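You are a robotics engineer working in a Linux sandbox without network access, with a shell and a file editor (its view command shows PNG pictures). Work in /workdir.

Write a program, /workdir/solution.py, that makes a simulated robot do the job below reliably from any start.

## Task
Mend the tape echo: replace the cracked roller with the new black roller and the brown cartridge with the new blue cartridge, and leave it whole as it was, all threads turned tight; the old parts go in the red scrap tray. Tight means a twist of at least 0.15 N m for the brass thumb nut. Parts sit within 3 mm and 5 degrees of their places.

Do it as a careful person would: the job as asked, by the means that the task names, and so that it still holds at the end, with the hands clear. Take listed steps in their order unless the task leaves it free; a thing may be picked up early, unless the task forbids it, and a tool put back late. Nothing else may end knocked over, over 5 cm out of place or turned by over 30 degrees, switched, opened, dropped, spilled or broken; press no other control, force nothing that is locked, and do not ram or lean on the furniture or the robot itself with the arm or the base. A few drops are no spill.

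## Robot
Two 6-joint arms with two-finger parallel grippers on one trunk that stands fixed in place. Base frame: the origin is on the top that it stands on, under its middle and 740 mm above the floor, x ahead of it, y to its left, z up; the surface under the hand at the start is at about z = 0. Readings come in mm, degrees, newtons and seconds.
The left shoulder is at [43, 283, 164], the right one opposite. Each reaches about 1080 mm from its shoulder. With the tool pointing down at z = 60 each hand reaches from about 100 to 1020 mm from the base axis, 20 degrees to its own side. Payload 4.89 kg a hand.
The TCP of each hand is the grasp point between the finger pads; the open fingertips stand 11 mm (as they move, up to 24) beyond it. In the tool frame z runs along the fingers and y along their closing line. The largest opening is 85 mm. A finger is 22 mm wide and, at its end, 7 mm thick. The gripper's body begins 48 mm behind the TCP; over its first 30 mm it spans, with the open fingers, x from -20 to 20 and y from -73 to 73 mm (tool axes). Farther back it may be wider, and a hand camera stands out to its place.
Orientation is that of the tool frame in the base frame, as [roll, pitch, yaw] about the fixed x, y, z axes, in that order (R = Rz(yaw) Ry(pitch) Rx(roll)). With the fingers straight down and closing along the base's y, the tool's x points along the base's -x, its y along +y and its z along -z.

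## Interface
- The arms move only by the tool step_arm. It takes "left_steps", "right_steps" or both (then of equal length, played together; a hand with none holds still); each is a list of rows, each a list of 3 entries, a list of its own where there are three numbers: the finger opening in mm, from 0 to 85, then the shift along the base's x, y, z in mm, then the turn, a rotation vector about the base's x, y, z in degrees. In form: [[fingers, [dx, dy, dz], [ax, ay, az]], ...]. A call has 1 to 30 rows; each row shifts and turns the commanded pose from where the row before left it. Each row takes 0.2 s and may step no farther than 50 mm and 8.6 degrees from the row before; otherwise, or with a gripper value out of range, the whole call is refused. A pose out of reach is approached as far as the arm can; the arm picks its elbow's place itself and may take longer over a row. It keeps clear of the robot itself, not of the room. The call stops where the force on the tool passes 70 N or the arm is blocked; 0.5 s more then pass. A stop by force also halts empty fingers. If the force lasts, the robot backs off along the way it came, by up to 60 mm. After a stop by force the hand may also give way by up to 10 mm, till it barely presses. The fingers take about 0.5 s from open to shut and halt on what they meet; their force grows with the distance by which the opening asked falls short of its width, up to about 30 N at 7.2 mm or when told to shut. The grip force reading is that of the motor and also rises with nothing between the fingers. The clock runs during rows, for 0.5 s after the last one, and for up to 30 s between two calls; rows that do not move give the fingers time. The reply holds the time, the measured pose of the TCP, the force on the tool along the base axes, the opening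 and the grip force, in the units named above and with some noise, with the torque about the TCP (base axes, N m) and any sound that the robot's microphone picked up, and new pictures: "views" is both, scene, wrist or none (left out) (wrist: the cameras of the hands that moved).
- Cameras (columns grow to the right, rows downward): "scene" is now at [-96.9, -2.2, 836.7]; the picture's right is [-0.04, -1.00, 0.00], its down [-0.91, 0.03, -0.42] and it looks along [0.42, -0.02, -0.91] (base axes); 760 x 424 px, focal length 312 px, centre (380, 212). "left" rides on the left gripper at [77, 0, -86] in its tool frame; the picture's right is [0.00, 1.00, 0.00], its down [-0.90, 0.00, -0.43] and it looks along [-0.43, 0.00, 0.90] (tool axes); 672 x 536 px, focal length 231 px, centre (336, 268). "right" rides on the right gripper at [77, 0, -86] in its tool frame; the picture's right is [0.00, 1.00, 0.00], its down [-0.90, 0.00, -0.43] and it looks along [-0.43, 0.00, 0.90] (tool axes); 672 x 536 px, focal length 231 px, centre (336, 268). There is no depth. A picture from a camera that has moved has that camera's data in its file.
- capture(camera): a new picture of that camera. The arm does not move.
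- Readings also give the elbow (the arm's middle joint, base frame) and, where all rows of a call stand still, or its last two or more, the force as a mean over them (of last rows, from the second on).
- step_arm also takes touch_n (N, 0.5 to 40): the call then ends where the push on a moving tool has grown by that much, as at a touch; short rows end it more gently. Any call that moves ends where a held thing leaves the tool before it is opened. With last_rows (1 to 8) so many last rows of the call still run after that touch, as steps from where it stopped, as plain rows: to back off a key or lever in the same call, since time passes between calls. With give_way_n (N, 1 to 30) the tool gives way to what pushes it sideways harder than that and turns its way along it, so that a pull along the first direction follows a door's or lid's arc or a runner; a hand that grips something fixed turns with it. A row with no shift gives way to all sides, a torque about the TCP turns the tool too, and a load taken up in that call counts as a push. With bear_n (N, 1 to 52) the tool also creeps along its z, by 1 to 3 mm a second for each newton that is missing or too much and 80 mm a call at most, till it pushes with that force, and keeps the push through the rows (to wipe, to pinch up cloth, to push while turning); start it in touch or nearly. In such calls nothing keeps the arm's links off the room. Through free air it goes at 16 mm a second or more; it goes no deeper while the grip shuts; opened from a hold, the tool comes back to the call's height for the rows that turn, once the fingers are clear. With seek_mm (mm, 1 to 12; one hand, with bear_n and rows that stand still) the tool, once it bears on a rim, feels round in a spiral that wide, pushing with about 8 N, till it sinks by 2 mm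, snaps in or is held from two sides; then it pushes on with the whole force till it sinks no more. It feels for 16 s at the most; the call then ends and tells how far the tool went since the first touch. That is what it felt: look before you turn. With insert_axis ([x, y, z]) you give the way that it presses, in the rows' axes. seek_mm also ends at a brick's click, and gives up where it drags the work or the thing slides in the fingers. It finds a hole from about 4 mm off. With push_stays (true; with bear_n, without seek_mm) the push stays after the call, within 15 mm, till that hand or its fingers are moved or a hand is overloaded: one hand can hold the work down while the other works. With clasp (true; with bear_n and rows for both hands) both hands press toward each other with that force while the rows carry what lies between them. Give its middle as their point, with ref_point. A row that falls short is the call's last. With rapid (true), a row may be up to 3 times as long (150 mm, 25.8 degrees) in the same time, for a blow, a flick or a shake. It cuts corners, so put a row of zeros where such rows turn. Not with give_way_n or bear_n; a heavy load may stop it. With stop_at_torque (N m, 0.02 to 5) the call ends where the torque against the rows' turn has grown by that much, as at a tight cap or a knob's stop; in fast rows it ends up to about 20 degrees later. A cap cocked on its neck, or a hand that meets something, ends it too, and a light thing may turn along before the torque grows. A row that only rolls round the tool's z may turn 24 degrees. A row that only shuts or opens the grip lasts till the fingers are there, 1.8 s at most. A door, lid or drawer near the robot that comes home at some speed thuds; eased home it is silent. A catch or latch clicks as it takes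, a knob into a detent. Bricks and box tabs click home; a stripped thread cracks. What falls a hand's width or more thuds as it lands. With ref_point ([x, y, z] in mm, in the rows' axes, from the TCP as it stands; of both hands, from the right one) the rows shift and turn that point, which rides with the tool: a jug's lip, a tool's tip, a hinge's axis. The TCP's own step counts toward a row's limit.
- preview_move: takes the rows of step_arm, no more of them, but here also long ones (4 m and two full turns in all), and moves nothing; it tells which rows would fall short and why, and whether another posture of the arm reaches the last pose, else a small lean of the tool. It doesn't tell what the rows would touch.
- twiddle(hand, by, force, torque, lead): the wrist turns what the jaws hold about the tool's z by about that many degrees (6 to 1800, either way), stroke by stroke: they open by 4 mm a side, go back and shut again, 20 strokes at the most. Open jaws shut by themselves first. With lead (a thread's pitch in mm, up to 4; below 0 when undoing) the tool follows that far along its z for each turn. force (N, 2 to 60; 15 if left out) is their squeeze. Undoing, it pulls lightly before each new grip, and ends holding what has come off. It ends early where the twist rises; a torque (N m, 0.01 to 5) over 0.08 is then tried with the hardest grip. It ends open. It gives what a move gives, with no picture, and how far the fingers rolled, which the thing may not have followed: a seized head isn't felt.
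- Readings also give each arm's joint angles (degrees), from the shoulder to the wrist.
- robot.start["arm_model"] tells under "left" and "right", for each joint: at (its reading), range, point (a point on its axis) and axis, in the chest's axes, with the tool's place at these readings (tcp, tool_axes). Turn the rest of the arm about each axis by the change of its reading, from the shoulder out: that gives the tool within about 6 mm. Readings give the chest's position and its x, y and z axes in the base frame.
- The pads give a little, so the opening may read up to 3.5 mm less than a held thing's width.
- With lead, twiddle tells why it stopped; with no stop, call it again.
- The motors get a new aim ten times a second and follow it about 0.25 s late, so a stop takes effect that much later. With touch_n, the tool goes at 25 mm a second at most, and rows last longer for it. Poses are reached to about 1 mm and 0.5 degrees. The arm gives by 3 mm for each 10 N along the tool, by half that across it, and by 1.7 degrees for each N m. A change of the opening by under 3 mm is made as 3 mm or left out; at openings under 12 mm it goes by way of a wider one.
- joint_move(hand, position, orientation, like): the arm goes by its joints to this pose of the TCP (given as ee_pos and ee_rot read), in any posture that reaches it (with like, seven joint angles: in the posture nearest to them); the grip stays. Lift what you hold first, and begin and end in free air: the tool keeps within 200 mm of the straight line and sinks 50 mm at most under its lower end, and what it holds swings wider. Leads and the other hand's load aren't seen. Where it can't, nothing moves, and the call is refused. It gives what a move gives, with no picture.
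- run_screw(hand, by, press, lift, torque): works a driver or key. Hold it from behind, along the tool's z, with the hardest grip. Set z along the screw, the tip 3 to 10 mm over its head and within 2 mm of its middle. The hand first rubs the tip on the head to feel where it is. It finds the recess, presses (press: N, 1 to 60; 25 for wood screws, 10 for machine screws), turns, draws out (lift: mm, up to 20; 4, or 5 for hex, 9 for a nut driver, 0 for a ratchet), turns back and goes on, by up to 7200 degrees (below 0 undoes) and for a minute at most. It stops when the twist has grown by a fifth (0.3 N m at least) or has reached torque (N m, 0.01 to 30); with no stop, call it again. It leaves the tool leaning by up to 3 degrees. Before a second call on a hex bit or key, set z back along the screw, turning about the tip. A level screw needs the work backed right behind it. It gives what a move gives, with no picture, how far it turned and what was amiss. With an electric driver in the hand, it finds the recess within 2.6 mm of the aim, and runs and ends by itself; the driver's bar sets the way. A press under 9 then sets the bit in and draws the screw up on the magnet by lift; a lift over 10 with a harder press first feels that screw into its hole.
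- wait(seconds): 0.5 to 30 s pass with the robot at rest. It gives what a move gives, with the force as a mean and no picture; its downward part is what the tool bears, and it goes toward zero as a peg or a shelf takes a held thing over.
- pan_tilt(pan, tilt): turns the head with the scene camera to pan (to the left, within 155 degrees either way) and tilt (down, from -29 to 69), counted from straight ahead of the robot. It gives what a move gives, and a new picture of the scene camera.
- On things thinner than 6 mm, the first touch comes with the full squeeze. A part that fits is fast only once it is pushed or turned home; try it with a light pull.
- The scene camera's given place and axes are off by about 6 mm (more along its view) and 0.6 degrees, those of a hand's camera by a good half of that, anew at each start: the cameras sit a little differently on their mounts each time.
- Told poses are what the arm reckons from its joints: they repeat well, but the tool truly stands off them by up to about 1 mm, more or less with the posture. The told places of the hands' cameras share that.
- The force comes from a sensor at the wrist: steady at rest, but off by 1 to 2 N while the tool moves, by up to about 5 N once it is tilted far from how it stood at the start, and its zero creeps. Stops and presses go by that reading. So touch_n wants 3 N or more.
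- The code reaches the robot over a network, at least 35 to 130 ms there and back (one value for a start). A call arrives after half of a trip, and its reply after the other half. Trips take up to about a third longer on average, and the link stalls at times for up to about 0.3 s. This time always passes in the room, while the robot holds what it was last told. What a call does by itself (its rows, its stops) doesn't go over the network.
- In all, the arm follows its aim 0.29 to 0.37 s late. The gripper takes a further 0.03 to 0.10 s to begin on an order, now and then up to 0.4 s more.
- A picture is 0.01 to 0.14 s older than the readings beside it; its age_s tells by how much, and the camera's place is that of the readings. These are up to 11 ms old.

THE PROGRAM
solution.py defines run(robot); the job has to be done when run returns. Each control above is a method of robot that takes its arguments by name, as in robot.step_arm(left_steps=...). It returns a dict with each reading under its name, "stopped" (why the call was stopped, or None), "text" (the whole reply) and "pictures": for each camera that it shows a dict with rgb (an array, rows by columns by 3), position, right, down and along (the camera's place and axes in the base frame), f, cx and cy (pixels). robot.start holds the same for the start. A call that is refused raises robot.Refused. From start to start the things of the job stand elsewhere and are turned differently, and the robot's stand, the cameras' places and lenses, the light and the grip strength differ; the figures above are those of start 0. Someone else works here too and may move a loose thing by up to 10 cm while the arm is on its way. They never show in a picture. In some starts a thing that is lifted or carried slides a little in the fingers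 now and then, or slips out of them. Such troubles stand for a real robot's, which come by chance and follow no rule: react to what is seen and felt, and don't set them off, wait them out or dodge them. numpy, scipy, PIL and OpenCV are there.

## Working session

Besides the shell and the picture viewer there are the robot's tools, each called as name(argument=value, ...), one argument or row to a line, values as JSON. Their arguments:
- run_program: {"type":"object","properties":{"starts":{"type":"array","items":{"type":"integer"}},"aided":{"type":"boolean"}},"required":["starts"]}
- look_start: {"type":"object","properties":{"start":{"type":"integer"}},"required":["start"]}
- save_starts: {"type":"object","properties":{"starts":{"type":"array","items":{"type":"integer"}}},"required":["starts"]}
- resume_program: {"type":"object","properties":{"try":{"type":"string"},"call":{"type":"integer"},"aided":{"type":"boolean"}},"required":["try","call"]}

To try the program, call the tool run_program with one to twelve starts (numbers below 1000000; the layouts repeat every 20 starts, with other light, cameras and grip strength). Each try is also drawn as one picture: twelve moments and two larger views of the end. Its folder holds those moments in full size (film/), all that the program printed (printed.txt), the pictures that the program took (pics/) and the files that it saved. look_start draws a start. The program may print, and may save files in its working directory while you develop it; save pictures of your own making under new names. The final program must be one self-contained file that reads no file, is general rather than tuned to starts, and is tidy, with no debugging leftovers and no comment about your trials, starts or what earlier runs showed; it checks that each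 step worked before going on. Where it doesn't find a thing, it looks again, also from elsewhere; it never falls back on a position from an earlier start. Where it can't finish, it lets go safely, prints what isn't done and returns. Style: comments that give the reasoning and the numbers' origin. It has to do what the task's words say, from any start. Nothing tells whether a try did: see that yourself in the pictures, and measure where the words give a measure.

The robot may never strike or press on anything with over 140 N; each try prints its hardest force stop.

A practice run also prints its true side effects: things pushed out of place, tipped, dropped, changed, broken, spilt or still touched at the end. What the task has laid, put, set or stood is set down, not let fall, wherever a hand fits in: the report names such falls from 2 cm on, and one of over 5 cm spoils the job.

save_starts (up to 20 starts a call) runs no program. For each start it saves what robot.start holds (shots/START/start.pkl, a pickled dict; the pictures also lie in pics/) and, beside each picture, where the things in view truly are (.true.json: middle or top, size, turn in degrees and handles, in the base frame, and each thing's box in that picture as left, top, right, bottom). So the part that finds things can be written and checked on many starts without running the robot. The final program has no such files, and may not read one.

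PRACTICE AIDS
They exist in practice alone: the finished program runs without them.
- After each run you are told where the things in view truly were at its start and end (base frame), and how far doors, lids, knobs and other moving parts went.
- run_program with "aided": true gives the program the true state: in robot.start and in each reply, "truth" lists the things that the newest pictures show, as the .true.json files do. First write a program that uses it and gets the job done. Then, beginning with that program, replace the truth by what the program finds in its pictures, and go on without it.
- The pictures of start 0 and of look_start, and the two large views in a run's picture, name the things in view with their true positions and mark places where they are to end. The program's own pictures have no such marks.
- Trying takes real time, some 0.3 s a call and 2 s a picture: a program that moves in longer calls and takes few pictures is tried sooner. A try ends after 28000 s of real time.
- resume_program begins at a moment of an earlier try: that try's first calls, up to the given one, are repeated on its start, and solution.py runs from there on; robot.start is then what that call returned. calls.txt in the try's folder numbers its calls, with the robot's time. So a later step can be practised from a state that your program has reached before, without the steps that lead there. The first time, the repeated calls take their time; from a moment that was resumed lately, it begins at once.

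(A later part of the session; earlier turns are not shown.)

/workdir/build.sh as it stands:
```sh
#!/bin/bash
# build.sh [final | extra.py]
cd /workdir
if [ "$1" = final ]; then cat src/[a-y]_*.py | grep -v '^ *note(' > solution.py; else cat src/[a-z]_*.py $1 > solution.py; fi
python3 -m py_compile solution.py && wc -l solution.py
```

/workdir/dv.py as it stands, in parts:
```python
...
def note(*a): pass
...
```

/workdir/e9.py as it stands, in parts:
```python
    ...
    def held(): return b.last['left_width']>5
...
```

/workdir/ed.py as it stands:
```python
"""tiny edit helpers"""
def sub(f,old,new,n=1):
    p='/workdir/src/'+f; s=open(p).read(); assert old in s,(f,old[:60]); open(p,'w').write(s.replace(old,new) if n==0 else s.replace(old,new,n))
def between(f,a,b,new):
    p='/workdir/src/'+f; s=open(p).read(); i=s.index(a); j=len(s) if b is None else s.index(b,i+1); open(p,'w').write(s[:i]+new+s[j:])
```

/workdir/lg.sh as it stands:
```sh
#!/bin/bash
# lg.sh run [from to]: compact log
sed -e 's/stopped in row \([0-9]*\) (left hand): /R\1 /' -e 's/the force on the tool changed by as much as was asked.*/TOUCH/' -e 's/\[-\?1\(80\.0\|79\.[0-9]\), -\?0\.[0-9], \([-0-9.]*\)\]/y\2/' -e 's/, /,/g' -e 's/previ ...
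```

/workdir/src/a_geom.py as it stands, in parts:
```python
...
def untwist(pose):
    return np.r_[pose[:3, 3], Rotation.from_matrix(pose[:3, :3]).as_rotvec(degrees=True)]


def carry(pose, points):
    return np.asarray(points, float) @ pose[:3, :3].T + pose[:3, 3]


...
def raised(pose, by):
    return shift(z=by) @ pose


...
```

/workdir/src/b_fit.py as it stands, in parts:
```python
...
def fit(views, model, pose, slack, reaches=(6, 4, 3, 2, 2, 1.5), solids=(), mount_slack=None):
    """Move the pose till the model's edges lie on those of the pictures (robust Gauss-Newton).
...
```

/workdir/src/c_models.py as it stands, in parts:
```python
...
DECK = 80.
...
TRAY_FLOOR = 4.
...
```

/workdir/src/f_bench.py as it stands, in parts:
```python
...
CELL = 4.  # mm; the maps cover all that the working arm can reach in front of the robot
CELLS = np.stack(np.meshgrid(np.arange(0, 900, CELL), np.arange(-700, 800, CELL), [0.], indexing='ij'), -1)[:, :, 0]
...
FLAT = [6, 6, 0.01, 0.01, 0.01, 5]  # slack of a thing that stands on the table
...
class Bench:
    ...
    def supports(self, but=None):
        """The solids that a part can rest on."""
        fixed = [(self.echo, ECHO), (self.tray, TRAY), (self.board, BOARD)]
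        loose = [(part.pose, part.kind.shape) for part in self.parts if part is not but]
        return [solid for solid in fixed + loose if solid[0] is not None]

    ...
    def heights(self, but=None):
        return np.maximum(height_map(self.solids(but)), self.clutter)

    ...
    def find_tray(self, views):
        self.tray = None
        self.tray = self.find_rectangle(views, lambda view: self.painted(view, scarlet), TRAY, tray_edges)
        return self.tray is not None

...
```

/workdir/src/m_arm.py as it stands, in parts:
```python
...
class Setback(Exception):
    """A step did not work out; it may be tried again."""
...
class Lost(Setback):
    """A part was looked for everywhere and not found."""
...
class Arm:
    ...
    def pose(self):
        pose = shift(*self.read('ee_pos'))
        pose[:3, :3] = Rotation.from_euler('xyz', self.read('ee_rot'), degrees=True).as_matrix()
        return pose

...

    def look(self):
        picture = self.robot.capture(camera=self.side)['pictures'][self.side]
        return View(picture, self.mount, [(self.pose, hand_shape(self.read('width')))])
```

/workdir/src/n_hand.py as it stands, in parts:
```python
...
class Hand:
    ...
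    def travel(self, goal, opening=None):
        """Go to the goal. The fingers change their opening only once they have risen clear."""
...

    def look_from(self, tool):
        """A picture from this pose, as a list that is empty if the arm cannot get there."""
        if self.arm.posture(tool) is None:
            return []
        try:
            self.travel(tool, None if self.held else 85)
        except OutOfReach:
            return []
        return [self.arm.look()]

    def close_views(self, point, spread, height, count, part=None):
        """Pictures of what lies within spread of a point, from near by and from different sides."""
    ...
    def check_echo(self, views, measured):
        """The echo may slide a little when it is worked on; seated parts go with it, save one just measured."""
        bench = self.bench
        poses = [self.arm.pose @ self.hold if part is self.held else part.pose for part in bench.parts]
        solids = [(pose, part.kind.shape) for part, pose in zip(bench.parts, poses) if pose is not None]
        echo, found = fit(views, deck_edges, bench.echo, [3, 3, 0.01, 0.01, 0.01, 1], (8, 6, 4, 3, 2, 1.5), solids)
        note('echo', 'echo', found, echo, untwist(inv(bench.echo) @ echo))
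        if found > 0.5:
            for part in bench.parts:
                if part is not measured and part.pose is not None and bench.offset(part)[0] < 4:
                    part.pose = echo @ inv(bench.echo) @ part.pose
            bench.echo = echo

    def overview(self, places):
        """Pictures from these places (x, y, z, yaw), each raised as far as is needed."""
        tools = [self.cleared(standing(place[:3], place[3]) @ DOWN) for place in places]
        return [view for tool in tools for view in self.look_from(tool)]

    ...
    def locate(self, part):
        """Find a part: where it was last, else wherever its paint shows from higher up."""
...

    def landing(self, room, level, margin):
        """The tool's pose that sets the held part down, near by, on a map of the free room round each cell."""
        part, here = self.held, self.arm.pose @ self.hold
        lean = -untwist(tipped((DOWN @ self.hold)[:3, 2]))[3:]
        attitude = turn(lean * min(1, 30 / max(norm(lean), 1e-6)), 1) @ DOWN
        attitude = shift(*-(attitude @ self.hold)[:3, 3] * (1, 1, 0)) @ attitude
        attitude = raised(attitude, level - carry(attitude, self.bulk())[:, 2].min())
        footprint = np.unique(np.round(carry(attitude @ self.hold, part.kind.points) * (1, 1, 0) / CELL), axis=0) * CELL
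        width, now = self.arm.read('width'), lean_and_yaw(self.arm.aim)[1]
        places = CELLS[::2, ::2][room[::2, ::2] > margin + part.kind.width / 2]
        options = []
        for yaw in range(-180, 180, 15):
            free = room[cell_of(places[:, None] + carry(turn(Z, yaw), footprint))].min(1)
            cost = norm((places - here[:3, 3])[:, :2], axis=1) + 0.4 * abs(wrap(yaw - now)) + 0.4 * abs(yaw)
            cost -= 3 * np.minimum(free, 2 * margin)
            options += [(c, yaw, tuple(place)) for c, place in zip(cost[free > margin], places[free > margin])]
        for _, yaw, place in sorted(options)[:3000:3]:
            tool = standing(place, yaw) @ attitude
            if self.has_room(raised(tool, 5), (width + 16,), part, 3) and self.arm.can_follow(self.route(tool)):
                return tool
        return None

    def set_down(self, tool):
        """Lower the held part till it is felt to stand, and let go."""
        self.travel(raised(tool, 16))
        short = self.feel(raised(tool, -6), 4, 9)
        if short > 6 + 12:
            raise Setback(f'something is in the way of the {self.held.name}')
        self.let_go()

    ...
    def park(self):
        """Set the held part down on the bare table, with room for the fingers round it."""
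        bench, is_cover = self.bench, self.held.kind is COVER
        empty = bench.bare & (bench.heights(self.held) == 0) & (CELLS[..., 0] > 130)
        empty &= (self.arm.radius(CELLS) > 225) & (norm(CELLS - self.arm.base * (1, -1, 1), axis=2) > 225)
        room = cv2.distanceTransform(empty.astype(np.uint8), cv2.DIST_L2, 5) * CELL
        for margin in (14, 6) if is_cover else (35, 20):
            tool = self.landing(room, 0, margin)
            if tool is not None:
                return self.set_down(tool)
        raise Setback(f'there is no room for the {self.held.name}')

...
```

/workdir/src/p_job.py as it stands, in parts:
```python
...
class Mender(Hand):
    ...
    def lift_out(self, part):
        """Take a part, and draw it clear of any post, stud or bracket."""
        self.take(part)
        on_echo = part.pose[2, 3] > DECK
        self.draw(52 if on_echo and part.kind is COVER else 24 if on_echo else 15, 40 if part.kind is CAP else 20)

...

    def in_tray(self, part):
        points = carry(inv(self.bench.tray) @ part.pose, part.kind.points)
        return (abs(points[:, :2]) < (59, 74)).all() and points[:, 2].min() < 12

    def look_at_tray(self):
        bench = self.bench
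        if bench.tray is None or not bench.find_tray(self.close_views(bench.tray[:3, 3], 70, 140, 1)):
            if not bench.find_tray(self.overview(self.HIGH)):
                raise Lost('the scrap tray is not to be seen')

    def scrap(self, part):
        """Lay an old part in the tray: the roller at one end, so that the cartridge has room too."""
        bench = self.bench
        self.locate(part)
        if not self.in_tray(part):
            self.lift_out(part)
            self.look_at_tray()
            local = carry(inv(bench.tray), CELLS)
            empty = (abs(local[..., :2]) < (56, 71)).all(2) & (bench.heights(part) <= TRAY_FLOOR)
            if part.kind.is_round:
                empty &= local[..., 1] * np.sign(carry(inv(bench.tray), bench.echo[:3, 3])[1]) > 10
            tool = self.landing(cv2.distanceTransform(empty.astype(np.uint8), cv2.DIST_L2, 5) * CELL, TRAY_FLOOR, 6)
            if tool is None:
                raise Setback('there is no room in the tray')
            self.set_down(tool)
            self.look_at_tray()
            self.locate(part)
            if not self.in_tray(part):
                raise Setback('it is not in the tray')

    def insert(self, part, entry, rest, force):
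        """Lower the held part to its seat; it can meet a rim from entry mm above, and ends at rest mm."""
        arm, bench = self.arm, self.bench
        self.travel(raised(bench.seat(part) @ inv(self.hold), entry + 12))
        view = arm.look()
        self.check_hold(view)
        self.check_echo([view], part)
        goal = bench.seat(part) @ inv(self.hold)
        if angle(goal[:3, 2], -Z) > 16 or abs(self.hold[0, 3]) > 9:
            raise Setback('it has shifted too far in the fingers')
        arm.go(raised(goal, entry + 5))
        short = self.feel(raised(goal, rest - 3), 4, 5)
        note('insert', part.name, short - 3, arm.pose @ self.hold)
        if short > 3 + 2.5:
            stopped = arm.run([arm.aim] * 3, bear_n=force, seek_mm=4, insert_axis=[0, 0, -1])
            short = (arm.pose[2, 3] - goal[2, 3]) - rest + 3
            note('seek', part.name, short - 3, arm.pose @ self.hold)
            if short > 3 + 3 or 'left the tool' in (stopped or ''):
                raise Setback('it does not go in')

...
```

```bash
cd /workdir; cat > /tmp/e.py <<'E'
import sys; sys.path.insert(0,'/workdir')
from ed import *
sub('n_hand.py','self.arm.look()','self.look()',0)
sub('n_hand.py','    def look_from(self, tool):','''    def look(self):
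        if self.held:
            self.held.pose = self.arm.pose @ self.hold
        return self.arm.look()

    def look_from(self, tool):''')
sub('n_hand.py','''        poses = [self.arm.pose @ self.hold if part is self.held else part.pose for part in bench.parts]
        solids = [(pose, part.kind.shape) for part, pose in zip(bench.parts, poses) if pose is not None]
''','''        solids = [(part.pose, part.kind.shape) for part in bench.parts if part.pose is not None]
''')
sub('p_job.py','view = arm.look()','view = self.look()')
between('p_job.py','    def in_tray(self','    def insert(self','''    def look_at_tray(self):
        bench = self.bench
        if bench.tray is None or not bench.find_tray(self.close_views(bench.tray[:3, 3], 70, 140, 1)):
            if not any(bench.find_tray(self.overview(places)) for places in (self.HIGH, self.LOW)):
                raise Lost('the scrap tray is not to be seen')

    def in_tray(self, part):
        """Whether a part lies low down between the tray's walls, going by fresh pictures of both."""
        self.locate(part)
        if part.pose[2, 3] > DECK:
            return False
        self.look_at_tray()
        points = carry(inv(self.bench.tray) @ part.pose, part.kind.points)
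        return (abs(points[:, :2]) < (60, 75)).all() and points[:, 2].min() < 12

    def place_in_tray(self):
        """The tool's pose that lays the held part in the tray: the roller at one end, to leave room."""
        bench = self.bench
        local = carry(inv(bench.tray), CELLS)
        empty = (abs(local[..., :2]) < (56, 71)).all(2) & (bench.heights(self.held) <= TRAY_FLOOR)
        if self.held.kind.is_round and bench.cartridges[0].pose[2, 3] > DECK:
            empty &= local[..., 1] * np.sign(carry(inv(bench.tray), bench.echo[:3, 3])[1]) > 10
        tool = self.landing(empty, TRAY_FLOOR, 6)
        if tool is None:
            raise Setback('there is no room in the tray')
        return tool

    def scrap(self, part):
        bench = self.bench
        if bench.tray is None:
            self.look_at_tray()
        if not self.in_tray(part):
            self.lift_out(part)
            tool = self.place_in_tray()
            self.travel(raised(tool, 30))
            tray, found = fit([self.look()], tray_edges, bench.tray, FLAT, (8, 6, 4, 3, 2), bench.supports())
            note('tray', 'red scrap tray', found, tray, untwist(inv(bench.tray) @ tray))
            if found < 0.3 or norm((tray - bench.tray)[:2, 3]) > 6:
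                self.look_at_tray()
                tool = self.place_in_tray()
            self.set_down(tool)
            if not self.in_tray(part):
                raise Setback(f'the {part.name} is not in the tray')

''')
sub('n_hand.py','''    def landing(self, room, level, margin):
        """The tool's pose that sets the held part down, near by, on a map of the free room round each cell."""
        part, here = self.held, self.arm.pose @ self.hold
''','''    def landing(self, empty, level, margin):
        """The tool's pose that sets the held part down near by, on empty cells with a margin round it."""
        part, here = self.held, self.arm.pose @ self.hold
        room = cv2.distanceTransform(empty.astype(np.uint8), cv2.DIST_L2, 5) * CELL
''')
sub('n_hand.py','''        room = cv2.distanceTransform(empty.astype(np.uint8), cv2.DIST_L2, 5) * CELL
        for margin in (14, 6) if is_cover else (35, 20):
            tool = self.landing(room, 0, margin)''','''        for margin in (14, 6) if is_cover else (35, 20):
            tool = self.landing(empty, 0, margin)''')
E
python3 /tmp/e.py && ./build.sh
```

```text
1741 solution.py
```

run_program(
  starts=[0,1,2,3,9,12],
  aided=true,
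)

```text
start 0: the program ran to its end; ended at 409 s after 266 calls; force stops 0; side effects: none; picture: runs/027_start0/film.png
truly, at the start (base frame, mm): green tape echo middle [259.0, 18.0, 65.0], turned -96.0 degrees; new black roller middle [379.0, 260.0, 15.0], turned -101.0 degrees; blue cartridge middle [300.0, 354.0, 17.0], turned -74.0 degrees; cream head cover middle [287.0, 15.0, 107.0], turned -96.0 degrees; brass thumb nut middle [296.0, 99.0, 122.0], turned -96.0 degrees; brass thumb nut middle [277.0, -70.0, 122.0], turned -96.0 degrees; scrap tray top [314.0, -225.0, 4.0], turned -99.0 degrees; tape echo leaflet middle [580.0, 30.0, 133.0], turned -90.0 degrees; green t-shirt middle [566.0, -347.0, 34.0], its own corners (two of the hem, then the upper outer ends) [[497.0, -347.0, 2.0], [554.0, -347.0, 1.0], [594.0, -441.0, 1.0], [507.0, -265.0, 5.0]], the middle of its top edge [657.0, -353.0, 2.0], 21% lying open; red scrap tray middle [314.0, -225.0, 13.0], turned -99.0 degrees; napkin middle [582.0, 412.0, 18.0], its own corners [[606.0, 521.0, 1.0], [562.0, 439.0, 2.0], [546.0, 280.0, 1.0], [634.0, 389.0, 1.0]], 26% lying open; spares board middle [347.0, 288.0, 4.0], turned -97.0 degrees
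truly, at the end (base frame, mm): green tape echo middle [259.0, 18.0, 65.0], turned -96.0 degrees; new black roller middle [379.0, 260.0, 15.0], turned -101.0 degrees; blue cartridge middle [300.0, 354.0, 17.0], turned -74.0 degrees; cream head cover middle [409.0, 492.0, 27.0], turned -90.0 degrees; red roller cap middle [401.0, 4.0, 6.0], turned -90.0 degrees; brass thumb nut middle [417.0, 75.0, 7.0], turned -23.0 degrees; brass thumb nut middle [408.0, -69.0, 7.0], turned -112.0 degrees; cracked roller middle [426.0, -133.0, 7.0], turned -90.0 degrees; brown cartridge middle [290.0, 46.0, 90.0], turned -96.0 degrees; scrap tray top [314.0, -225.0, 4.0], turned -99.0 degrees; red scrap tray middle [314.0, -225.0, 13.0], turned -99.0 degrees
Trying again: stopped in row 9 (left hand): the held thing left the tool; the commanded pose is now the measured one.
Trying again: there is no room in the tray.
Stopped: row 3 steps farther than a row can; nothing moved. Not done: scrap the cracked roller; fit the new roller; click on the red cap; scrap the brown cartridge; fit the blue cartridge; put on the cover; tighten the left thumb nut; tighten the right thumb nut; check on the cracked roller; check on the brown cartridge.

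start 1: the program ran to its end; ended at 574 s after 423 calls; force stops 0; side effects: none; picture: runs/027_start1/film.png
truly, at the start (base frame, mm): green tape echo middle [268.0, -62.0, 65.0], turned -102.0 degrees; new black roller middle [335.0, 162.0, 15.0], turned 32.0 degrees; blue cartridge middle [316.0, 256.0, 18.0], turned -9.0 degrees; cream head cover middle [295.0, -68.0, 107.0], turned -102.0 degrees; brass thumb nut middle [313.0, 15.0, 122.0], turned -102.0 degrees; brass thumb nut middle [277.0, -151.0, 122.0], turned -102.0 degrees; scrap tray top [255.0, -328.0, 4.0], turned -89.0 degrees; green t-shirt middle [516.0, -447.0, 34.0], its own corners (two of the hem, then the upper outer ends) [[447.0, -447.0, 2.0], [504.0, -447.0, 1.0], [545.0, -541.0, 1.0], [457.0, -365.0, 5.0]], the middle of its top edge [607.0, -452.0, 2.0], 21% lying open; tape echo leaflet middle [530.0, -70.0, 133.0], turned -90.0 degrees; napkin middle [532.0, 312.0, 18.0], its own corners [[556.0, 421.0, 1.0], [512.0, 339.0, 2.0], [496.0, 180.0, 1.0], [584.0, 289.0, 1.0]], 26% lying open
truly, at the end (base frame, mm): green tape echo middle [270.0, -60.0, 65.0], turned -101.0 degrees; new black roller middle [274.0, -99.0, 90.0], turned 31.0 degrees; blue cartridge middle [316.0, 256.0, 18.0], turned -9.0 degrees; cream head cover middle [422.0, 388.0, 27.0], turned -120.0 degrees; red roller cap middle [383.0, -188.0, 6.0], turned -89.0 degrees; brass thumb nut middle [184.0, 141.0, 7.0], turned -83.0 degrees; brass thumb nut middle [369.0, -276.0, 7.0], turned -158.0 degrees; cracked roller middle [281.0, -292.0, 11.0], turned -64.0 degrees; brown cartridge middle [304.0, -34.0, 90.0], turned -101.0 degrees; scrap tray top [255.0, -328.0, 4.0],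 turned -89.0 degrees; tape echo leaflet middle [530.0, -70.0, 133.0], turned -90.0 degrees; red scrap tray middle [255.0, -328.0, 13.0], turned -89.0 degrees
Trying again: there is no room in the tray.
Trying again: the cracked roller has moved.
Trying again: the red cap has moved.
Trying again: the red cap has moved.
Trying again: the red cap has moved.
Trying again: the red cap has moved.
Trying again: the red cap has moved.
Trying again: the red cap has moved.
Trying again: the red cap has moved.
Stopped: too many setbacks. Not done: click on the red cap; scrap the brown cartridge; fit the blue cartridge; put on the cover; tighten the left thumb nut; tighten the right thumb nut; check on the cracked roller; check on the brown cartridge.

start 2: the program ran to its end; ended at 478 s after 305 calls; force stops 0; side effects: none; picture: runs/027_start2/film.png
truly, at the start (base frame, mm): green tape echo middle [253.0, 31.0, 65.0], turned -100.0 degrees; new black roller middle [367.0, 203.0, 13.0], turned 81.0 degrees; blue cartridge middle [453.0, 232.0, 18.0], turned -48.0 degrees; cream head cover middle [281.0, 27.0, 107.0], turned -100.0 degrees; brass thumb nut middle [295.0, 111.0, 122.0], turned -100.0 degrees; brass thumb nut middle [266.0, -57.0, 122.0], turned -100.0 degrees; scrap tray top [435.0, -223.0, 4.0], turned -95.0 degrees; green t-shirt middle [616.0, -347.0, 34.0], its own corners (two of the hem, then the upper outer ends) [[547.0, -347.0, 2.0], [604.0, -347.0, 1.0], [644.0, -441.0, 1.0], [557.0, -265.0, 5.0]], the middle of its top edge [707.0, -353.0, 2.0], 21% lying open; spares board middle [403.0, 280.0, 4.0], turned -93.0 degrees; red scrap tray middle [435.0, -223.0, 13.0], turned -95.0 degrees; tape echo leaflet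 middle [631.0, 32.0, 133.0], turned -90.0 degrees; napkin middle [632.0, 412.0, 18.0], its own corners [[656.0, 521.0, 1.0], [612.0, 439.0, 2.0], [596.0, 280.0, 1.0], [684.0, 389.0, 1.0]], 26% lying open
truly, at the end (base frame, mm): green tape echo middle [253.0, 31.0, 65.0], turned -100.0 degrees; new black roller middle [367.0, 203.0, 13.0], turned 81.0 degrees; cream head cover middle [359.0, 484.0, 27.0], turned -90.0 degrees; red roller cap middle [416.0, -20.0, 6.0], turned -90.0 degrees; brass thumb nut middle [441.0, 94.0, 7.0], turned -143.0 degrees; brass thumb nut middle [281.0, -203.0, 7.0], turned -143.0 degrees; cracked roller middle [383.0, -84.0, 7.0], turned -74.0 degrees; brown cartridge middle [286.0, 58.0, 90.0], turned -100.0 degrees; scrap tray top [435.0, -223.0, 4.0], turned -95.0 degrees; tape echo leaflet middle [631.0, 32.0, 133.0], turned -90.0 degrees; red scrap tray middle [435.0, -223.0, 13.0], turned -95.0 degrees; green t-shirt middle [616.0, -347.0, 34.0], its own corners (two of the hem, then the upper outer ends) [[547.0, -347.0, 2.0], [604.0, -347.0, 1.0], [644.0, -441.0, 1.0], [557.0, -265.0, 5.0]], the middle of its top edge [707.0, -353.0, 2.0], 21% lying open
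Trying again: there is no room in the tray.
Stopped: the cracked roller is not to be seen. Not done: scrap the cracked roller; fit the new roller; click on the red cap; scrap the brown cartridge; fit the blue cartridge; put on the cover; tighten the left thumb nut; tighten the right thumb nut; check on the cracked roller; check on the brown cartridge.

start 3: the program ran to its end; ended at 495 s after 316 calls; force stops 0; side effects: none; picture: runs/027_start3/film.png
truly, at the start (base frame, mm): green tape echo middle [286.0, 31.0, 65.0], turned -93.0 degrees; new black roller middle [402.0, 259.0, 15.0], turned 96.0 degrees; blue cartridge middle [322.0, 325.0, 18.0], turned -105.0 degrees; cream head cover middle [314.0, 30.0, 107.0], turned -93.0 degrees; brass thumb nut middle [318.0, 115.0, 122.0], turned -93.0 degrees; brass thumb nut middle [310.0, -55.0, 122.0], turned -93.0 degrees; scrap tray top [323.0, -228.0, 4.0], turned -117.0 degrees; green t-shirt middle [566.0, -347.0, 34.0], its own corners (two of the hem, then the upper outer ends) [[497.0, -347.0, 2.0], [554.0, -347.0, 1.0], [594.0, -441.0, 1.0], [507.0, -265.0, 5.0]], the middle of its top edge [657.0, -353.0, 2.0], 21% lying open; tape echo leaflet middle [585.0, 51.0, 133.0], turned -90.0 degrees; napkin middle [582.0, 412.0, 18.0], its own corners [[606.0, 521.0, 1.0], [562.0, 439.0, 2.0], [546.0, 280.0, 1.0], [634.0, 389.0, 1.0]], 26% lying open; spares board middle [351.0, 285.0, 4.0], turned -86.0 degrees; red scrap tray middle [323.0, -228.0, 13.0], turned -117.0 degrees
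truly, at the end (base frame, mm): green tape echo middle [286.0, 31.0, 65.0], turned -93.0 degrees; new black roller middle [402.0, 259.0, 15.0], turned 96.0 degrees; blue cartridge middle [322.0, 325.0, 18.0], turned -105.0 degrees; cream head cover middle [367.0, 493.0, 27.0], turned -90.0 degrees; red roller cap middle [432.0, -21.0, 6.0], turned -90.0 degrees; brass thumb nut middle [256.0, 229.0, 7.0], turned -129.0 degrees; brass thumb nut middle [434.0, -91.0, 7.0], turned -128.0 degrees; cracked roller middle [431.0, 45.0, 7.0], turned -89.0 degrees; brown cartridge middle [316.0, 62.0, 90.0], turned -93.0 degrees; scrap tray top [323.0, -228.0, 4.0], turned -117.0 degrees; tape echo leaflet middle [585.0, 51.0, 133.0], turned -90.0 degrees; spares board middle [351.0, 285.0, 4.0], turned -86.0 degrees
Trying again: there is no room in the tray.
Stopped: the cracked roller is not to be seen. Not done: scrap the cracked roller; fit the new roller; click on the red cap; scrap the brown cartridge; fit the blue cartridge; put on the cover; tighten the left thumb nut; tighten the right thumb nut; check on the cracked roller; check on the brown cartridge.

start 9: the program ran to its end; ended at 515 s after 345 calls; force stops 0; side effects: none; picture: runs/027_start9/film.png
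truly, at the start (base frame, mm): green tape echo middle [242.0, -60.0, 65.0], turned -88.0 degrees; new black roller middle [408.0, 124.0, 15.0], turned -78.0 degrees; blue cartridge middle [393.0, 232.0, 18.0], turned 169.0 degrees; cream head cover middle [270.0, -59.0, 107.0], turned -88.0 degrees; brass thumb nut middle [267.0, 26.0, 122.0], turned -88.0 degrees; brass thumb nut middle [273.0, -144.0, 122.0], turned -88.0 degrees; scrap tray top [380.0, -320.0, 4.0], turned -105.0 degrees; green t-shirt middle [616.0, -447.0, 34.0], its own corners (two of the hem, then the upper outer ends) [[547.0, -447.0, 2.0], [604.0, -447.0, 1.0], [644.0, -541.0, 1.0], [557.0, -365.0, 5.0]], the middle of its top edge [707.0, -453.0, 2.0], 21% lying open; tape echo leaflet middle [633.0, -78.0, 133.0], turned -91.0 degrees; red scrap tray middle [380.0, -320.0, 13.0], turned -105.0 degrees; spares board middle [370.0, 177.0, 4.0], turned -96.0 degrees
truly, at the end (base frame, mm): green tape echo middle [242.0, -60.0, 65.0], turned -88.0 degrees; new black roller middle [408.0, 124.0, 15.0], turned -78.0 degrees; blue cartridge middle [393.0, 232.0, 18.0], turned 169.0 degrees; cream head cover middle [367.0, 396.0, 27.0], turned -90.0 degrees; red roller cap middle [408.0, -28.0, 6.0], turned -90.0 degrees; brass thumb nut middle [242.0, 157.0, 7.0], turned 171.0 degrees; brass thumb nut middle [416.0, -124.0, 7.0], turned 6.0 degrees; cracked roller middle [391.0, -188.0, 7.0], turned -75.0 degrees; brown cartridge middle [269.0, -27.0, 90.0], turned -88.0 degrees; scrap tray top [380.0, -320.0, 4.0], turned -105.0 degrees; tape echo leaflet middle [633.0, -78.0, 133.0], turned -91.0 degrees; red scrap tray middle [380.0, -320.0, 13.0], turned -105.0 degrees
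Trying again: the nut does not come free.
Trying again: there is no room in the tray.
Trying again: the cracked roller has moved.
Trying again: the cracked roller has moved.
Trying again: the cracked roller has moved.
Trying again: the cracked roller has moved.
Trying again: the cracked roller has moved.
Trying again: the cracked roller has moved.
Stopped: too many setbacks. Not done: scrap the cracked roller; fit the new roller; click on the red cap; scrap the brown cartridge; fit the blue cartridge; put on the cover; tighten the left thumb nut; tighten the right thumb nut; check on the cracked roller; check on the brown cartridge.

start 12: the program ran to its end; ended at 493 s after 320 calls; force stops 0; side effects: none; picture: runs/027_start12/film.png
truly, at the start (base frame, mm): green tape echo middle [189.0, 36.0, 65.0], turned -77.0 degrees; new black roller middle [215.0, 283.0, 15.0], turned 73.0 degrees; blue cartridge middle [243.0, 353.0, 16.0], turned 75.0 degrees; cream head cover middle [216.0, 42.0, 107.0], turned -77.0 degrees; brass thumb nut middle [197.0, 125.0, 122.0], turned -77.0 degrees; brass thumb nut middle [235.0, -41.0, 122.0], turned -77.0 degrees; scrap tray top [226.0, -229.0, 4.0], turned -108.0 degrees; tape echo leaflet middle [430.0, 30.0, 133.0], turned -90.0 degrees; napkin middle [432.0, 412.0, 18.0], its own corners [[456.0, 521.0, 1.0], [412.0, 439.0, 2.0], [396.0, 280.0, 1.0], [484.0, 389.0, 1.0]], 26% lying open; green t-shirt middle [416.0, -347.0, 34.0], its own corners (two of the hem, then the upper outer ends) [[347.0, -347.0, 2.0], [404.0, -347.0, 1.0], [445.0, -441.0, 1.0], [357.0, -265.0, 5.0]], the middle of its top edge [507.0, -352.0, 2.0], 21% lying open
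truly, at the end (base frame, mm): green tape echo middle [189.0, 36.0, 65.0], turned -77.0 degrees; new black roller middle [215.0, 283.0, 15.0], turned 73.0 degrees; blue cartridge middle [243.0, 353.0, 16.0], turned 75.0 degrees; cream head cover middle [328.0, 540.0, 27.0], turned -75.0 degrees; red roller cap middle [303.0, 292.0, 6.0], turned -90.0 degrees; brass thumb nut middle [271.0, 236.0, 7.0], turned -142.0 degrees; brass thumb nut middle [335.0, -453.0, 7.0], turned -158.0 degrees; cracked roller middle [448.0, 604.0, 7.0], turned -75.0 degrees; brown cartridge middle [209.0, 73.0, 90.0], turned -77.0 degrees; scrap tray top [226.0, -229.0, 4.0], turned -108.0 degrees; napkin middle [432.0, 412.0, 18.0], its own corners [[456.0, 521.0, 1.0], [412.0, 439.0, 2.0], [396.0, 280.0, 1.0], [484.0, 389.0, 1.0]], 26% lying open
Trying again: there is no room in the tray.
Stopped: the cracked roller is not to be seen. Not done: scrap the cracked roller; fit the new roller; click on the red cap; scrap the brown cartridge; fit the blue cartridge; put on the cover; tighten the left thumb nut; tighten the right thumb nut; check on the cracked roller; check on the brown cartridge.
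```

```bash
cd /workdir; ./lg.sh 027_start0 185 270 | grep -v "echo echo" | cut -c1-150 | tail -62
```

```text
185 t316 step 16 [263.5,-21.7,167.2] y-179.9 F [0.7,-0.4,-0.8] w 85.2 
188 t318 step 4 [336.1,-21.0,201.0] y179.6 F [0.1,-0.7,-0.6] w 85.2 
 * 189 inspect red cap 0.90 [265.1 -21.1 101.3] yaw -6.2 | err [-0.9 -0.1 -0.2] t0 y-96.0
192 t320 step 6 [264.6,-20.9,163.1] y174.2 F [0.8,-0.2,-0.1] w 30.4 
 * 193 confirm red cap 0.85 [265. -21.2 101.3] yaw -6.2 | err [-1. -0.2 -0.2] t0 y-96.0
194 t322 step 2 [264.8,-20.8,154.6] y174.2 F [0.3,-0.4,-0.3] w 30.4 
195 t324 step 9 touch_n=6 [264.4,-21.0,122.9] y174.2 F [0.7,-0.5,-0.1] w 30.4 
 * 196 confirm red cap 0.80 [264.6 -21.2 101.3] yaw -6.2 | err [-1.4 -0.2 -0.2] t0 y-96.0
197 t326 step 3 [264.4,-20.8,123.0] y174.2 F [0.8,0.4,0.0] w 16.0 
198 t328 step 6 touch_n=40 [264.5,-21.1,147.0] y174.2 F [1.1,-0.9,-1.0] w 16.0 heard: pop
201 t331 step 13 [398.9,3.9,43.5] y-179.9 F [0.4,-0.2,0.0] w 16.0 
202 t333 step 6 touch_n=4 [399.7,4.4,26.3] y-179.9 F [0.2,-0.4,0.9] w 16.0 R6 TOUCH
203 t335 step 3 [399.7,4.4,26.3] y-179.9 F [0.3,-0.6,-0.2] w 28.0 
204 t336 step 4 [399.7,4.1,66.9] y-179.9 F [0.7,-0.6,-1.1] w 28.0 
206 t338 step 4 [400.2,4.0,69.9] y-179.9 F [0.2,-0.4,-0.7] w 85.2 
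209 t340 step 4 [470.4,4.2,105.1] y-179.9 F [0.0,-0.6,-0.4] w 85.2 
 * 210 inspect red cap 0.93 [400.2 4.2 4.8] yaw 0.1 | err [-0.8 0.2 -0.7] t0 y-90.0
 * 210 done pull off the red cap 
212 t342 step 8 [264.8,-21.1,163.0] y-179.9 F [1.0,-0.6,-0.6] w 85.2 
215 t344 step 4 [334.9,-20.8,189.7] y-179.9 F [0.4,-1.0,-0.7] w 85.2 
 * 216 inspect cracked roller 0.80 [264.7 -21.2 89.2] yaw -6.2 | err [-1.3 -0.2 -0.8] t0 y-96.0
219 t347 step 7 [265.2,-21.7,148.9] y159.0 F [0.5,-0.1,-0.5] w 38.4 
 * 220 confirm cracked roller 0.90 [264.7 -20.9 89.2] yaw -6.2 | err [-1.3 0.1 -0.8] t0 y-96.0
221 t348 step 2 [265.0,-20.3,140.9] y159.0 F [0.1,-0.3,-0.2] w 38.4 
222 t351 step 8 touch_n=6 [265.3,-21.3,109.0] y159.0 F [0.7,-0.5,-0.3] w 38.4 
 * 223 confirm cracked roller 0.69 [264.4 -21. 89.2] yaw -6.2 | err [-1.6 0. -0.8] t0 y-96.0
224 t353 step 3 [265.3,-21.3,109.0] y159.0 F [0.5,-0.7,0.2] w 24.0 
225 t355 step 6 touch_n=20 [265.1,-21.2,132.7] y159.0 F [0.6,-0.6,-1.4] w 24.0 
PRINT Trying again: there is no room in the tray.
226 t356 step 3 touch_n=25.0 [264.9,-20.8,143.1] y159.0 F [0.5,-0.9,-1.2] w 24.0 
229 t360 step 17 [425.5,-132.7,42.1] y164.9 F [0.3,-0.6,-0.2] w 24.0 
230 t362 step 6 touch_n=4 [425.4,-132.6,26.0] y164.9 F [0.6,-0.5,0.4] w 24.0 R6 TOUCH
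231 t364 step 3 [425.4,-132.6,26.0] y164.9 F [0.7,-0.4,-0.1] w 36.0 
232 t366 step 4 [425.4,-132.4,66.1] y164.9 F [0.7,-0.6,-0.9] w 36.0 
234 t367 step 4 [424.8,-132.4,71.1] y-179.8 F [0.5,-1.0,-0.5] w 85.2 
237 t370 step 10 [424.8,-132.4,94.3] y120.1 F [0.6,-0.3,-1.1] w 85.2 
 * 238 inspect cracked roller 0.46 [ 343. -149. 16.7] tilt 67.8 yaw -92.7 | err [-83. -16. 9.7] t0 y-90.0
240 t377 step 19 [429.5,400.7,499.9] y179.9 F [0.5,-1.1,-0.3] w 85.2 
243 t380 step 10 [430.1,120.2,499.9] y179.9 F [0.3,-0.3,-0.4] w 85.2 
246 t382 step 10 [349.5,-100.3,489.4] y130.3 F [0.6,-0.5,-0.5] w 85.2 
249 t387 step 15 [420.0,-82.5,104.0] y-179.9 F [0.5,-0.9,-0.5] w 85.2 
252 t391 step 14 [410.5,-142.5,71.2] y90.1 F [0.5,-0.3,-0.7] w 85.2 
 * 253 inspect cracked roller 0.36 [ 423.7 -122.8 6.2] tilt 20.4 yaw 1.4 | err [-2.3 10.2 -0.8] t0 y-90.0
255 t396 step 14 [420.3,-121.4,78.5] y-179.8 F [0.4,-0.9,-1.0] w 85.2 
258 t400 step 10 [420.2,-121.3,81.2] y120.2 F [0.6,-1.3,-0.6] w 85.2 
 * 259 inspect cracked roller 0.43 [ 422.7 -124.4 7.1] tilt 33.1 yaw 134.9 | err [-3.3 8.6 0.1] t0 y-90.0
261 t405 step 14 [248.6,-125.1,149.1] y-149.8 F [0.9,-0.7,-0.8] w 85.2 
264 step_arm REFUSED row 3 steps farther than a row can; nothing moved
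PRINT Stopped: row 3 steps farther than a row can; nothing moved. Not done: scrap the cracked roller; fit the new roller; click on the red cap; scrap 
265 t407 step 3 [248.5,-125.2,179.8] y-149.8 F [0.7,-1.0,-0.9] w 85.2 
266 t409 step 6 [249.2,-124.4,380.9] y-149.8 F [0.4,-0.7,-1.0] w 85.2 
cpu 29.986882111
```

```bash
cd /workdir; ./lg.sh 027_start1 215 345 | grep -v "echo echo" | cut -c1-150 | tail -90
```

```text
217 t355 step 5 [453.9,-187.8,136.6] y179.7 F [0.1,-0.2,-0.1] w 85.2 
 * 218 inspect red cap 0.86 [ 384.1 -188.4 4.9] yaw 0.2 | err [ 1.1 -0.4 -0.6] t0 y-89.0
 * 218 done pull off the red cap 
220 t358 step 8 [274.4,-99.8,162.2] y179.7 F [1.0,0.5,-0.4] w 85.2 
223 t360 step 4 [344.6,-99.1,188.8] y179.7 F [-0.6,-0.3,0.4] w 85.2 
 * 224 inspect cracked roller 0.82 [274.4 -99.4 88.9] yaw -10.9 | err [ 0.4 0.6 -1.1] t0 y-101.0
227 t363 step 9 [274.4,-99.1,148.4] y154.0 F [-0.1,-0.3,0.7] w 38.4 
 * 228 confirm cracked roller 0.85 [274.6 -99.2 88.9] yaw -10.9 | err [ 0.6 0.8 -1.1] t0 y-101.0
229 t364 step 2 [274.3,-99.2,140.0] y154.0 F [0.1,0.1,0.5] w 38.4 
230 t366 step 8 touch_n=6 [274.3,-99.2,108.0] y154.0 F [0.2,0.6,0.4] w 38.4 
 * 231 confirm cracked roller 0.70 [274. -99.3 88.9] yaw -10.9 | err [ 0. 0.7 -1.1] t0 y-101.0
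232 t368 step 3 [274.4,-99.2,108.2] y154.0 F [0.3,0.4,0.6] w 24.0 
233 t370 step 7 touch_n=20 [274.4,-99.3,131.9] y154.0 F [-0.4,0.4,-0.3] w 24.0 
PRINT Trying again: there is no room in the tray.
234 t371 step 3 touch_n=25.0 [274.6,-99.6,141.9] y154.0 F [0.5,-0.4,-0.2] w 24.0 
237 t376 step 19 [375.8,-347.6,41.7] y179.6 F [0.0,0.3,0.2] w 24.0 
238 t378 step 6 touch_n=4 [376.3,-347.8,25.0] y179.6 F [0.2,-0.5,1.0] w 24.0 R6 TOUCH
239 t380 step 3 [376.2,-347.8,25.0] y179.6 F [0.2,-0.4,0.2] w 36.0 
240 t381 step 4 [376.2,-348.0,64.7] y179.7 F [0.0,0.3,0.1] w 36.0 
242 t383 step 4 [376.0,-347.8,70.7] y-179.5 F [-0.3,-0.8,0.2] w 85.2 
245 t386 step 10 [376.0,-347.9,70.5] y120.4 F [-0.2,-0.1,0.2] w 85.2 
 * 246 inspect cracked roller 0.82 [ 376. -347.3 6.2] yaw -0.4 | err [ 0. 0.7 -0.8] t0 y-74.0
248 t389 step 10 [255.3,-326.6,140.3] y-179.5 F [0.2,-0.6,-0.2] w 85.2 
252 t392 step 6 [376.0,-347.4,66.0] y169.5 F [0.0,-0.1,0.2] w 38.4 
 * 253 confirm cracked roller 0.73 [ 375.7 -347.3 6.2] yaw -0.4 | err [-0.3 0.7 -0.8] t0 y-74.0
254 t393 step 2 [376.0,-347.3,57.7] y169.5 F [-0.1,-0.2,0.6] w 38.4 
255 t396 step 9 touch_n=6 [376.0,-347.4,25.7] y169.5 F [0.3,0.4,0.7] w 38.4 
 * 256 confirm cracked roller 0.40 [ 376. -347.3 6.2] yaw -0.4 | err [-0. 0.7 -0.8] t0 y-74.0
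PRINT Trying again: the cracked roller has moved.
257 t397 step 3 [375.7,-347.0,55.3] y169.5 F [0.6,0.0,0.4] w 38.4 
259 t400 step 5 [375.5,-347.1,71.5] y-179.8 F [0.6,-0.7,0.2] w 85.2 
262 t403 step 10 [375.5,-347.2,71.4] y120.5 F [0.4,0.1,0.1] w 85.2 
 * 263 inspect cracked roller 0.78 [ 376. -347.4 6.2] yaw -0.4 | err [-0. 0.6 -0.8] t0 y-74.0
265 t406 step 10 [256.1,-326.9,140.2] y-179.7 F [0.7,0.0,-0.2] w 85.2 
269 t409 step 6 [376.2,-347.6,65.5] y169.4 F [-0.6,0.0,1.0] w 38.4 
 * 270 confirm cracked roller 0.81 [ 376.1 -347.7 6.2] yaw -0.4 | err [ 0.1 0.3 -0.8] t0 y-74.0
271 t410 step 2 [376.1,-347.6,57.5] y169.4 F [0.4,-0.1,0.9] w 38.4 
272 t412 step 8 touch_n=6 [376.0,-347.6,25.8] y169.4 F [-0.1,0.2,0.6] w 38.4 
 * 273 confirm cracked roller 0.47 [ 375.6 -347.3 6.2] yaw -0.4 | err [-0.4 0.7 -0.8] t0 y-74.0
274 t414 step 3 [376.0,-347.6,26.1] y169.4 F [-0.5,-0.3,0.7] w 24.4 
275 t416 step 4 touch_n=20 [376.0,-347.6,41.1] y169.4 F [0.3,-0.5,-0.8] w 24.4 
278 t419 step 10 [280.6,-291.8,60.7] y-179.8 F [0.8,0.0,0.7] w 24.4 
 * 279 tray red scrap tray 0.75 [ 255.1 -326.9 -0. ] yaw 1.2 | err [ 0.1 1.1 -13. ] t0 y-89.0 [ 0.23 0.27 -0. 0. -0. -0.74]
281 t421 step 6 [280.8,-291.9,46.3] y-179.8 F [0.3,-0.4,1.0] w 24.4 
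282 t423 step 6 touch_n=4 [280.8,-292.2,30.0] y-179.8 F [-0.1,0.2,0.8] w 24.4 R6 TOUCH
283 t424 step 3 [280.8,-292.2,30.0] y-179.8 F [0.0,0.5,0.6] w 36.4 
284 t426 step 4 [280.6,-291.7,69.9] y-179.8 F [0.2,-0.4,-0.2] w 36.4 
286 t428 step 4 [280.6,-291.8,75.1] y-179.8 F [0.5,0.1,-0.6] w 85.2 
289 t429 step 4 [349.8,-292.4,109.7] y-179.8 F [-0.5,-0.1,0.1] w 85.2 
 * 290 inspect cracked roller 0.88 [ 280.9 -292. 10.2] yaw 0.2 | err [-0.1 0. -0.8] t0 y-64.0
292 t431 step 5 [254.6,-327.2,140.2] y-179.8 F [0.9,-0.1,0.3] w 85.2 
 * 293 done scrap the cracked roller 
295 t436 step 16 [334.9,161.7,79.1] y-179.8 F [0.0,-0.3,0.7] w 85.2 
298 t438 step 4 [405.2,162.2,113.8] y-179.8 F [-0.3,0.0,0.8] w 85.2 
 * 299 inspect new roller 1.00 [335.3 162. 14.4] yaw 0.0 | err [ 0.3 0. -0.6] t0 y32.0
302 t440 step 4 [334.4,162.3,74.2] y169.3 F [-0.3,0.0,0.5] w 37.9 
 * 303 confirm new roller 0.99 [334.8 161.8 14.4] yaw 0.0 | err [-0.2 -0.2 -0.6] t0 y32.0
304 t441 step 2 [334.7,162.2,65.8] y169.3 F [-0.1,-0.3,0.6] w 37.9 
305 t444 step 9 touch_n=6 [334.5,162.1,34.2] y169.3 F [0.1,-0.2,0.8] w 37.9 
 * 306 confirm new roller 0.89 [334.8 162. 14.4] yaw 0.0 | err [-0.2 0. -0.6] t0 y32.0
307 t446 step 3 [334.5,162.1,34.3] y169.3 F [-0.2,-0.1,1.2] w 24.4 
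308 t447 step 4 touch_n=20 [334.0,162.4,49.3] y169.3 F [0.1,-0.1,0.4] w 24.4 
310 t452 step 21 [273.8,-99.4,142.9] y169.3 F [0.0,0.1,0.3] w 24.4 
 * 311 hold new roller 0.96 [275.8 -99.2 120.9] tilt 1.0 yaw -10.7 | err [ 1.8 -0.2 -2.1] t0 y32.0 [ 1.58 0.6 -2.12 -0.05 1.02 -0. ]
312 t454 step 2 [271.8,-99.0,137.6] y169.3 F [0.3,-0.2,0.4] w 24.4 
313 t455 step 8 touch_n=4 [272.4,-99.5,129.3] y169.3 F [0.7,0.3,0.5] w 24.4 R4 TOUCH
314 t456 step 6 touch_n=4 [272.6,-99.5,129.1] y169.3 F [0.2,0.2,1.3] w 24.4 R3 TOUCH
 * 314 insert new roller 18.08 [275. -99.3 107.1] tilt 0.1 yaw -10.7 | err [ 1. -0.3 -15.9] t0 y32.0
315 t462 step 3 bear_n=6 seek_mm=4 insert_axis=[0,0,-1] [273.0,-99.2,109.5] y168.8 F [0.5,0.6,1.5] w 24.4 R3 it sank and bears again,or is held from t
 * 315 seek new roller -1.51 [275.2 -99. 87.5] tilt 0.4 yaw -11.2 | err [ 1.2 -0. -35.5] t0 y32.0
316 t463 step 3 [272.9,-99.2,109.5] y168.8 F [0.8,0.5,0.7] w 36.4 
317 t465 step 4 [273.0,-99.0,149.3] y168.8 F [-0.2,-0.4,-0.2] w 36.4 
319 t467 step 7 [275.3,-99.3,162.6] y179.8 F [0.2,0.0,0.3] w 85.2 
322 t469 step 4 [344.7,-98.8,187.5] y179.8 F [-0.3,-0.6,-0.5] w 85.2 
 * 323 inspect new roller 0.98 [274.5 -99.1 88.1] yaw -11.2 | err [ 0.5 -0.1 -1.9] t0 y31.0
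 * 323 seated new roller 0.00 [274.5 -99.1 88.1] yaw -11.2 | err [ 0.5 -0.1 -1.9] t0 y31.0 [ 0.39 -0.91 0. ]
 * 323 done fit the new roller 
325 t472 step 8 [383.9,-188.1,73.2] y179.8 F [0.6,-0.1,0.7] w 85.2 
328 t473 step 5 [453.5,-188.0,136.1] y179.8 F [-0.3,0.0,0.1] w 85.2 
 * 329 inspect red cap 0.91 [ 383.8 -188.1 4.9] yaw 0.2 | err [ 0.8 -0.1 -0.6] t0 y-89.0
332 t476 step 8 [383.4,-188.5,65.6] y169.3 F [0.1,-0.1,0.6] w 30.4 
 * 333 confirm red cap 0.97 [ 384. -188.1 4.9] yaw 0.2 | err [ 1. -0.1 -0.6] t0 y-89.0
334 t478 step 2 [383.2,-188.5,57.7] y169.3 F [0.1,-0.3,0.8] w 30.4 
335 t480 step 9 touch_n=6 [383.9,-188.4,26.1] y169.3 F [0.6,-0.1,0.5] w 30.4 
 * 336 confirm red cap 0.00 [ 384. -188.1 4.9] yaw 0.2 | err [ 1. -0.1 -0.6] t0 y-89.0
PRINT Trying again: the red cap has moved.
337 t482 step 3 [383.7,-188.4,56.1] y169.3 F [0.5,-0.3,0.4] w 30.4 
339 t484 step 5 [383.6,-188.2,73.9] y-180.0 F [-0.4,-0.7,-0.6] w 85.2 
342 t487 step 14 [383.8,-258.6,104.8] y90.0 F [0.2,0.0,0.0] w 85.2 
 * 343 inspect red cap 0.89 [ 384.4 -188.2 4.9] yaw 0.2 | err [ 1.4 -0.2 -0.6] t0 y-89.0
```

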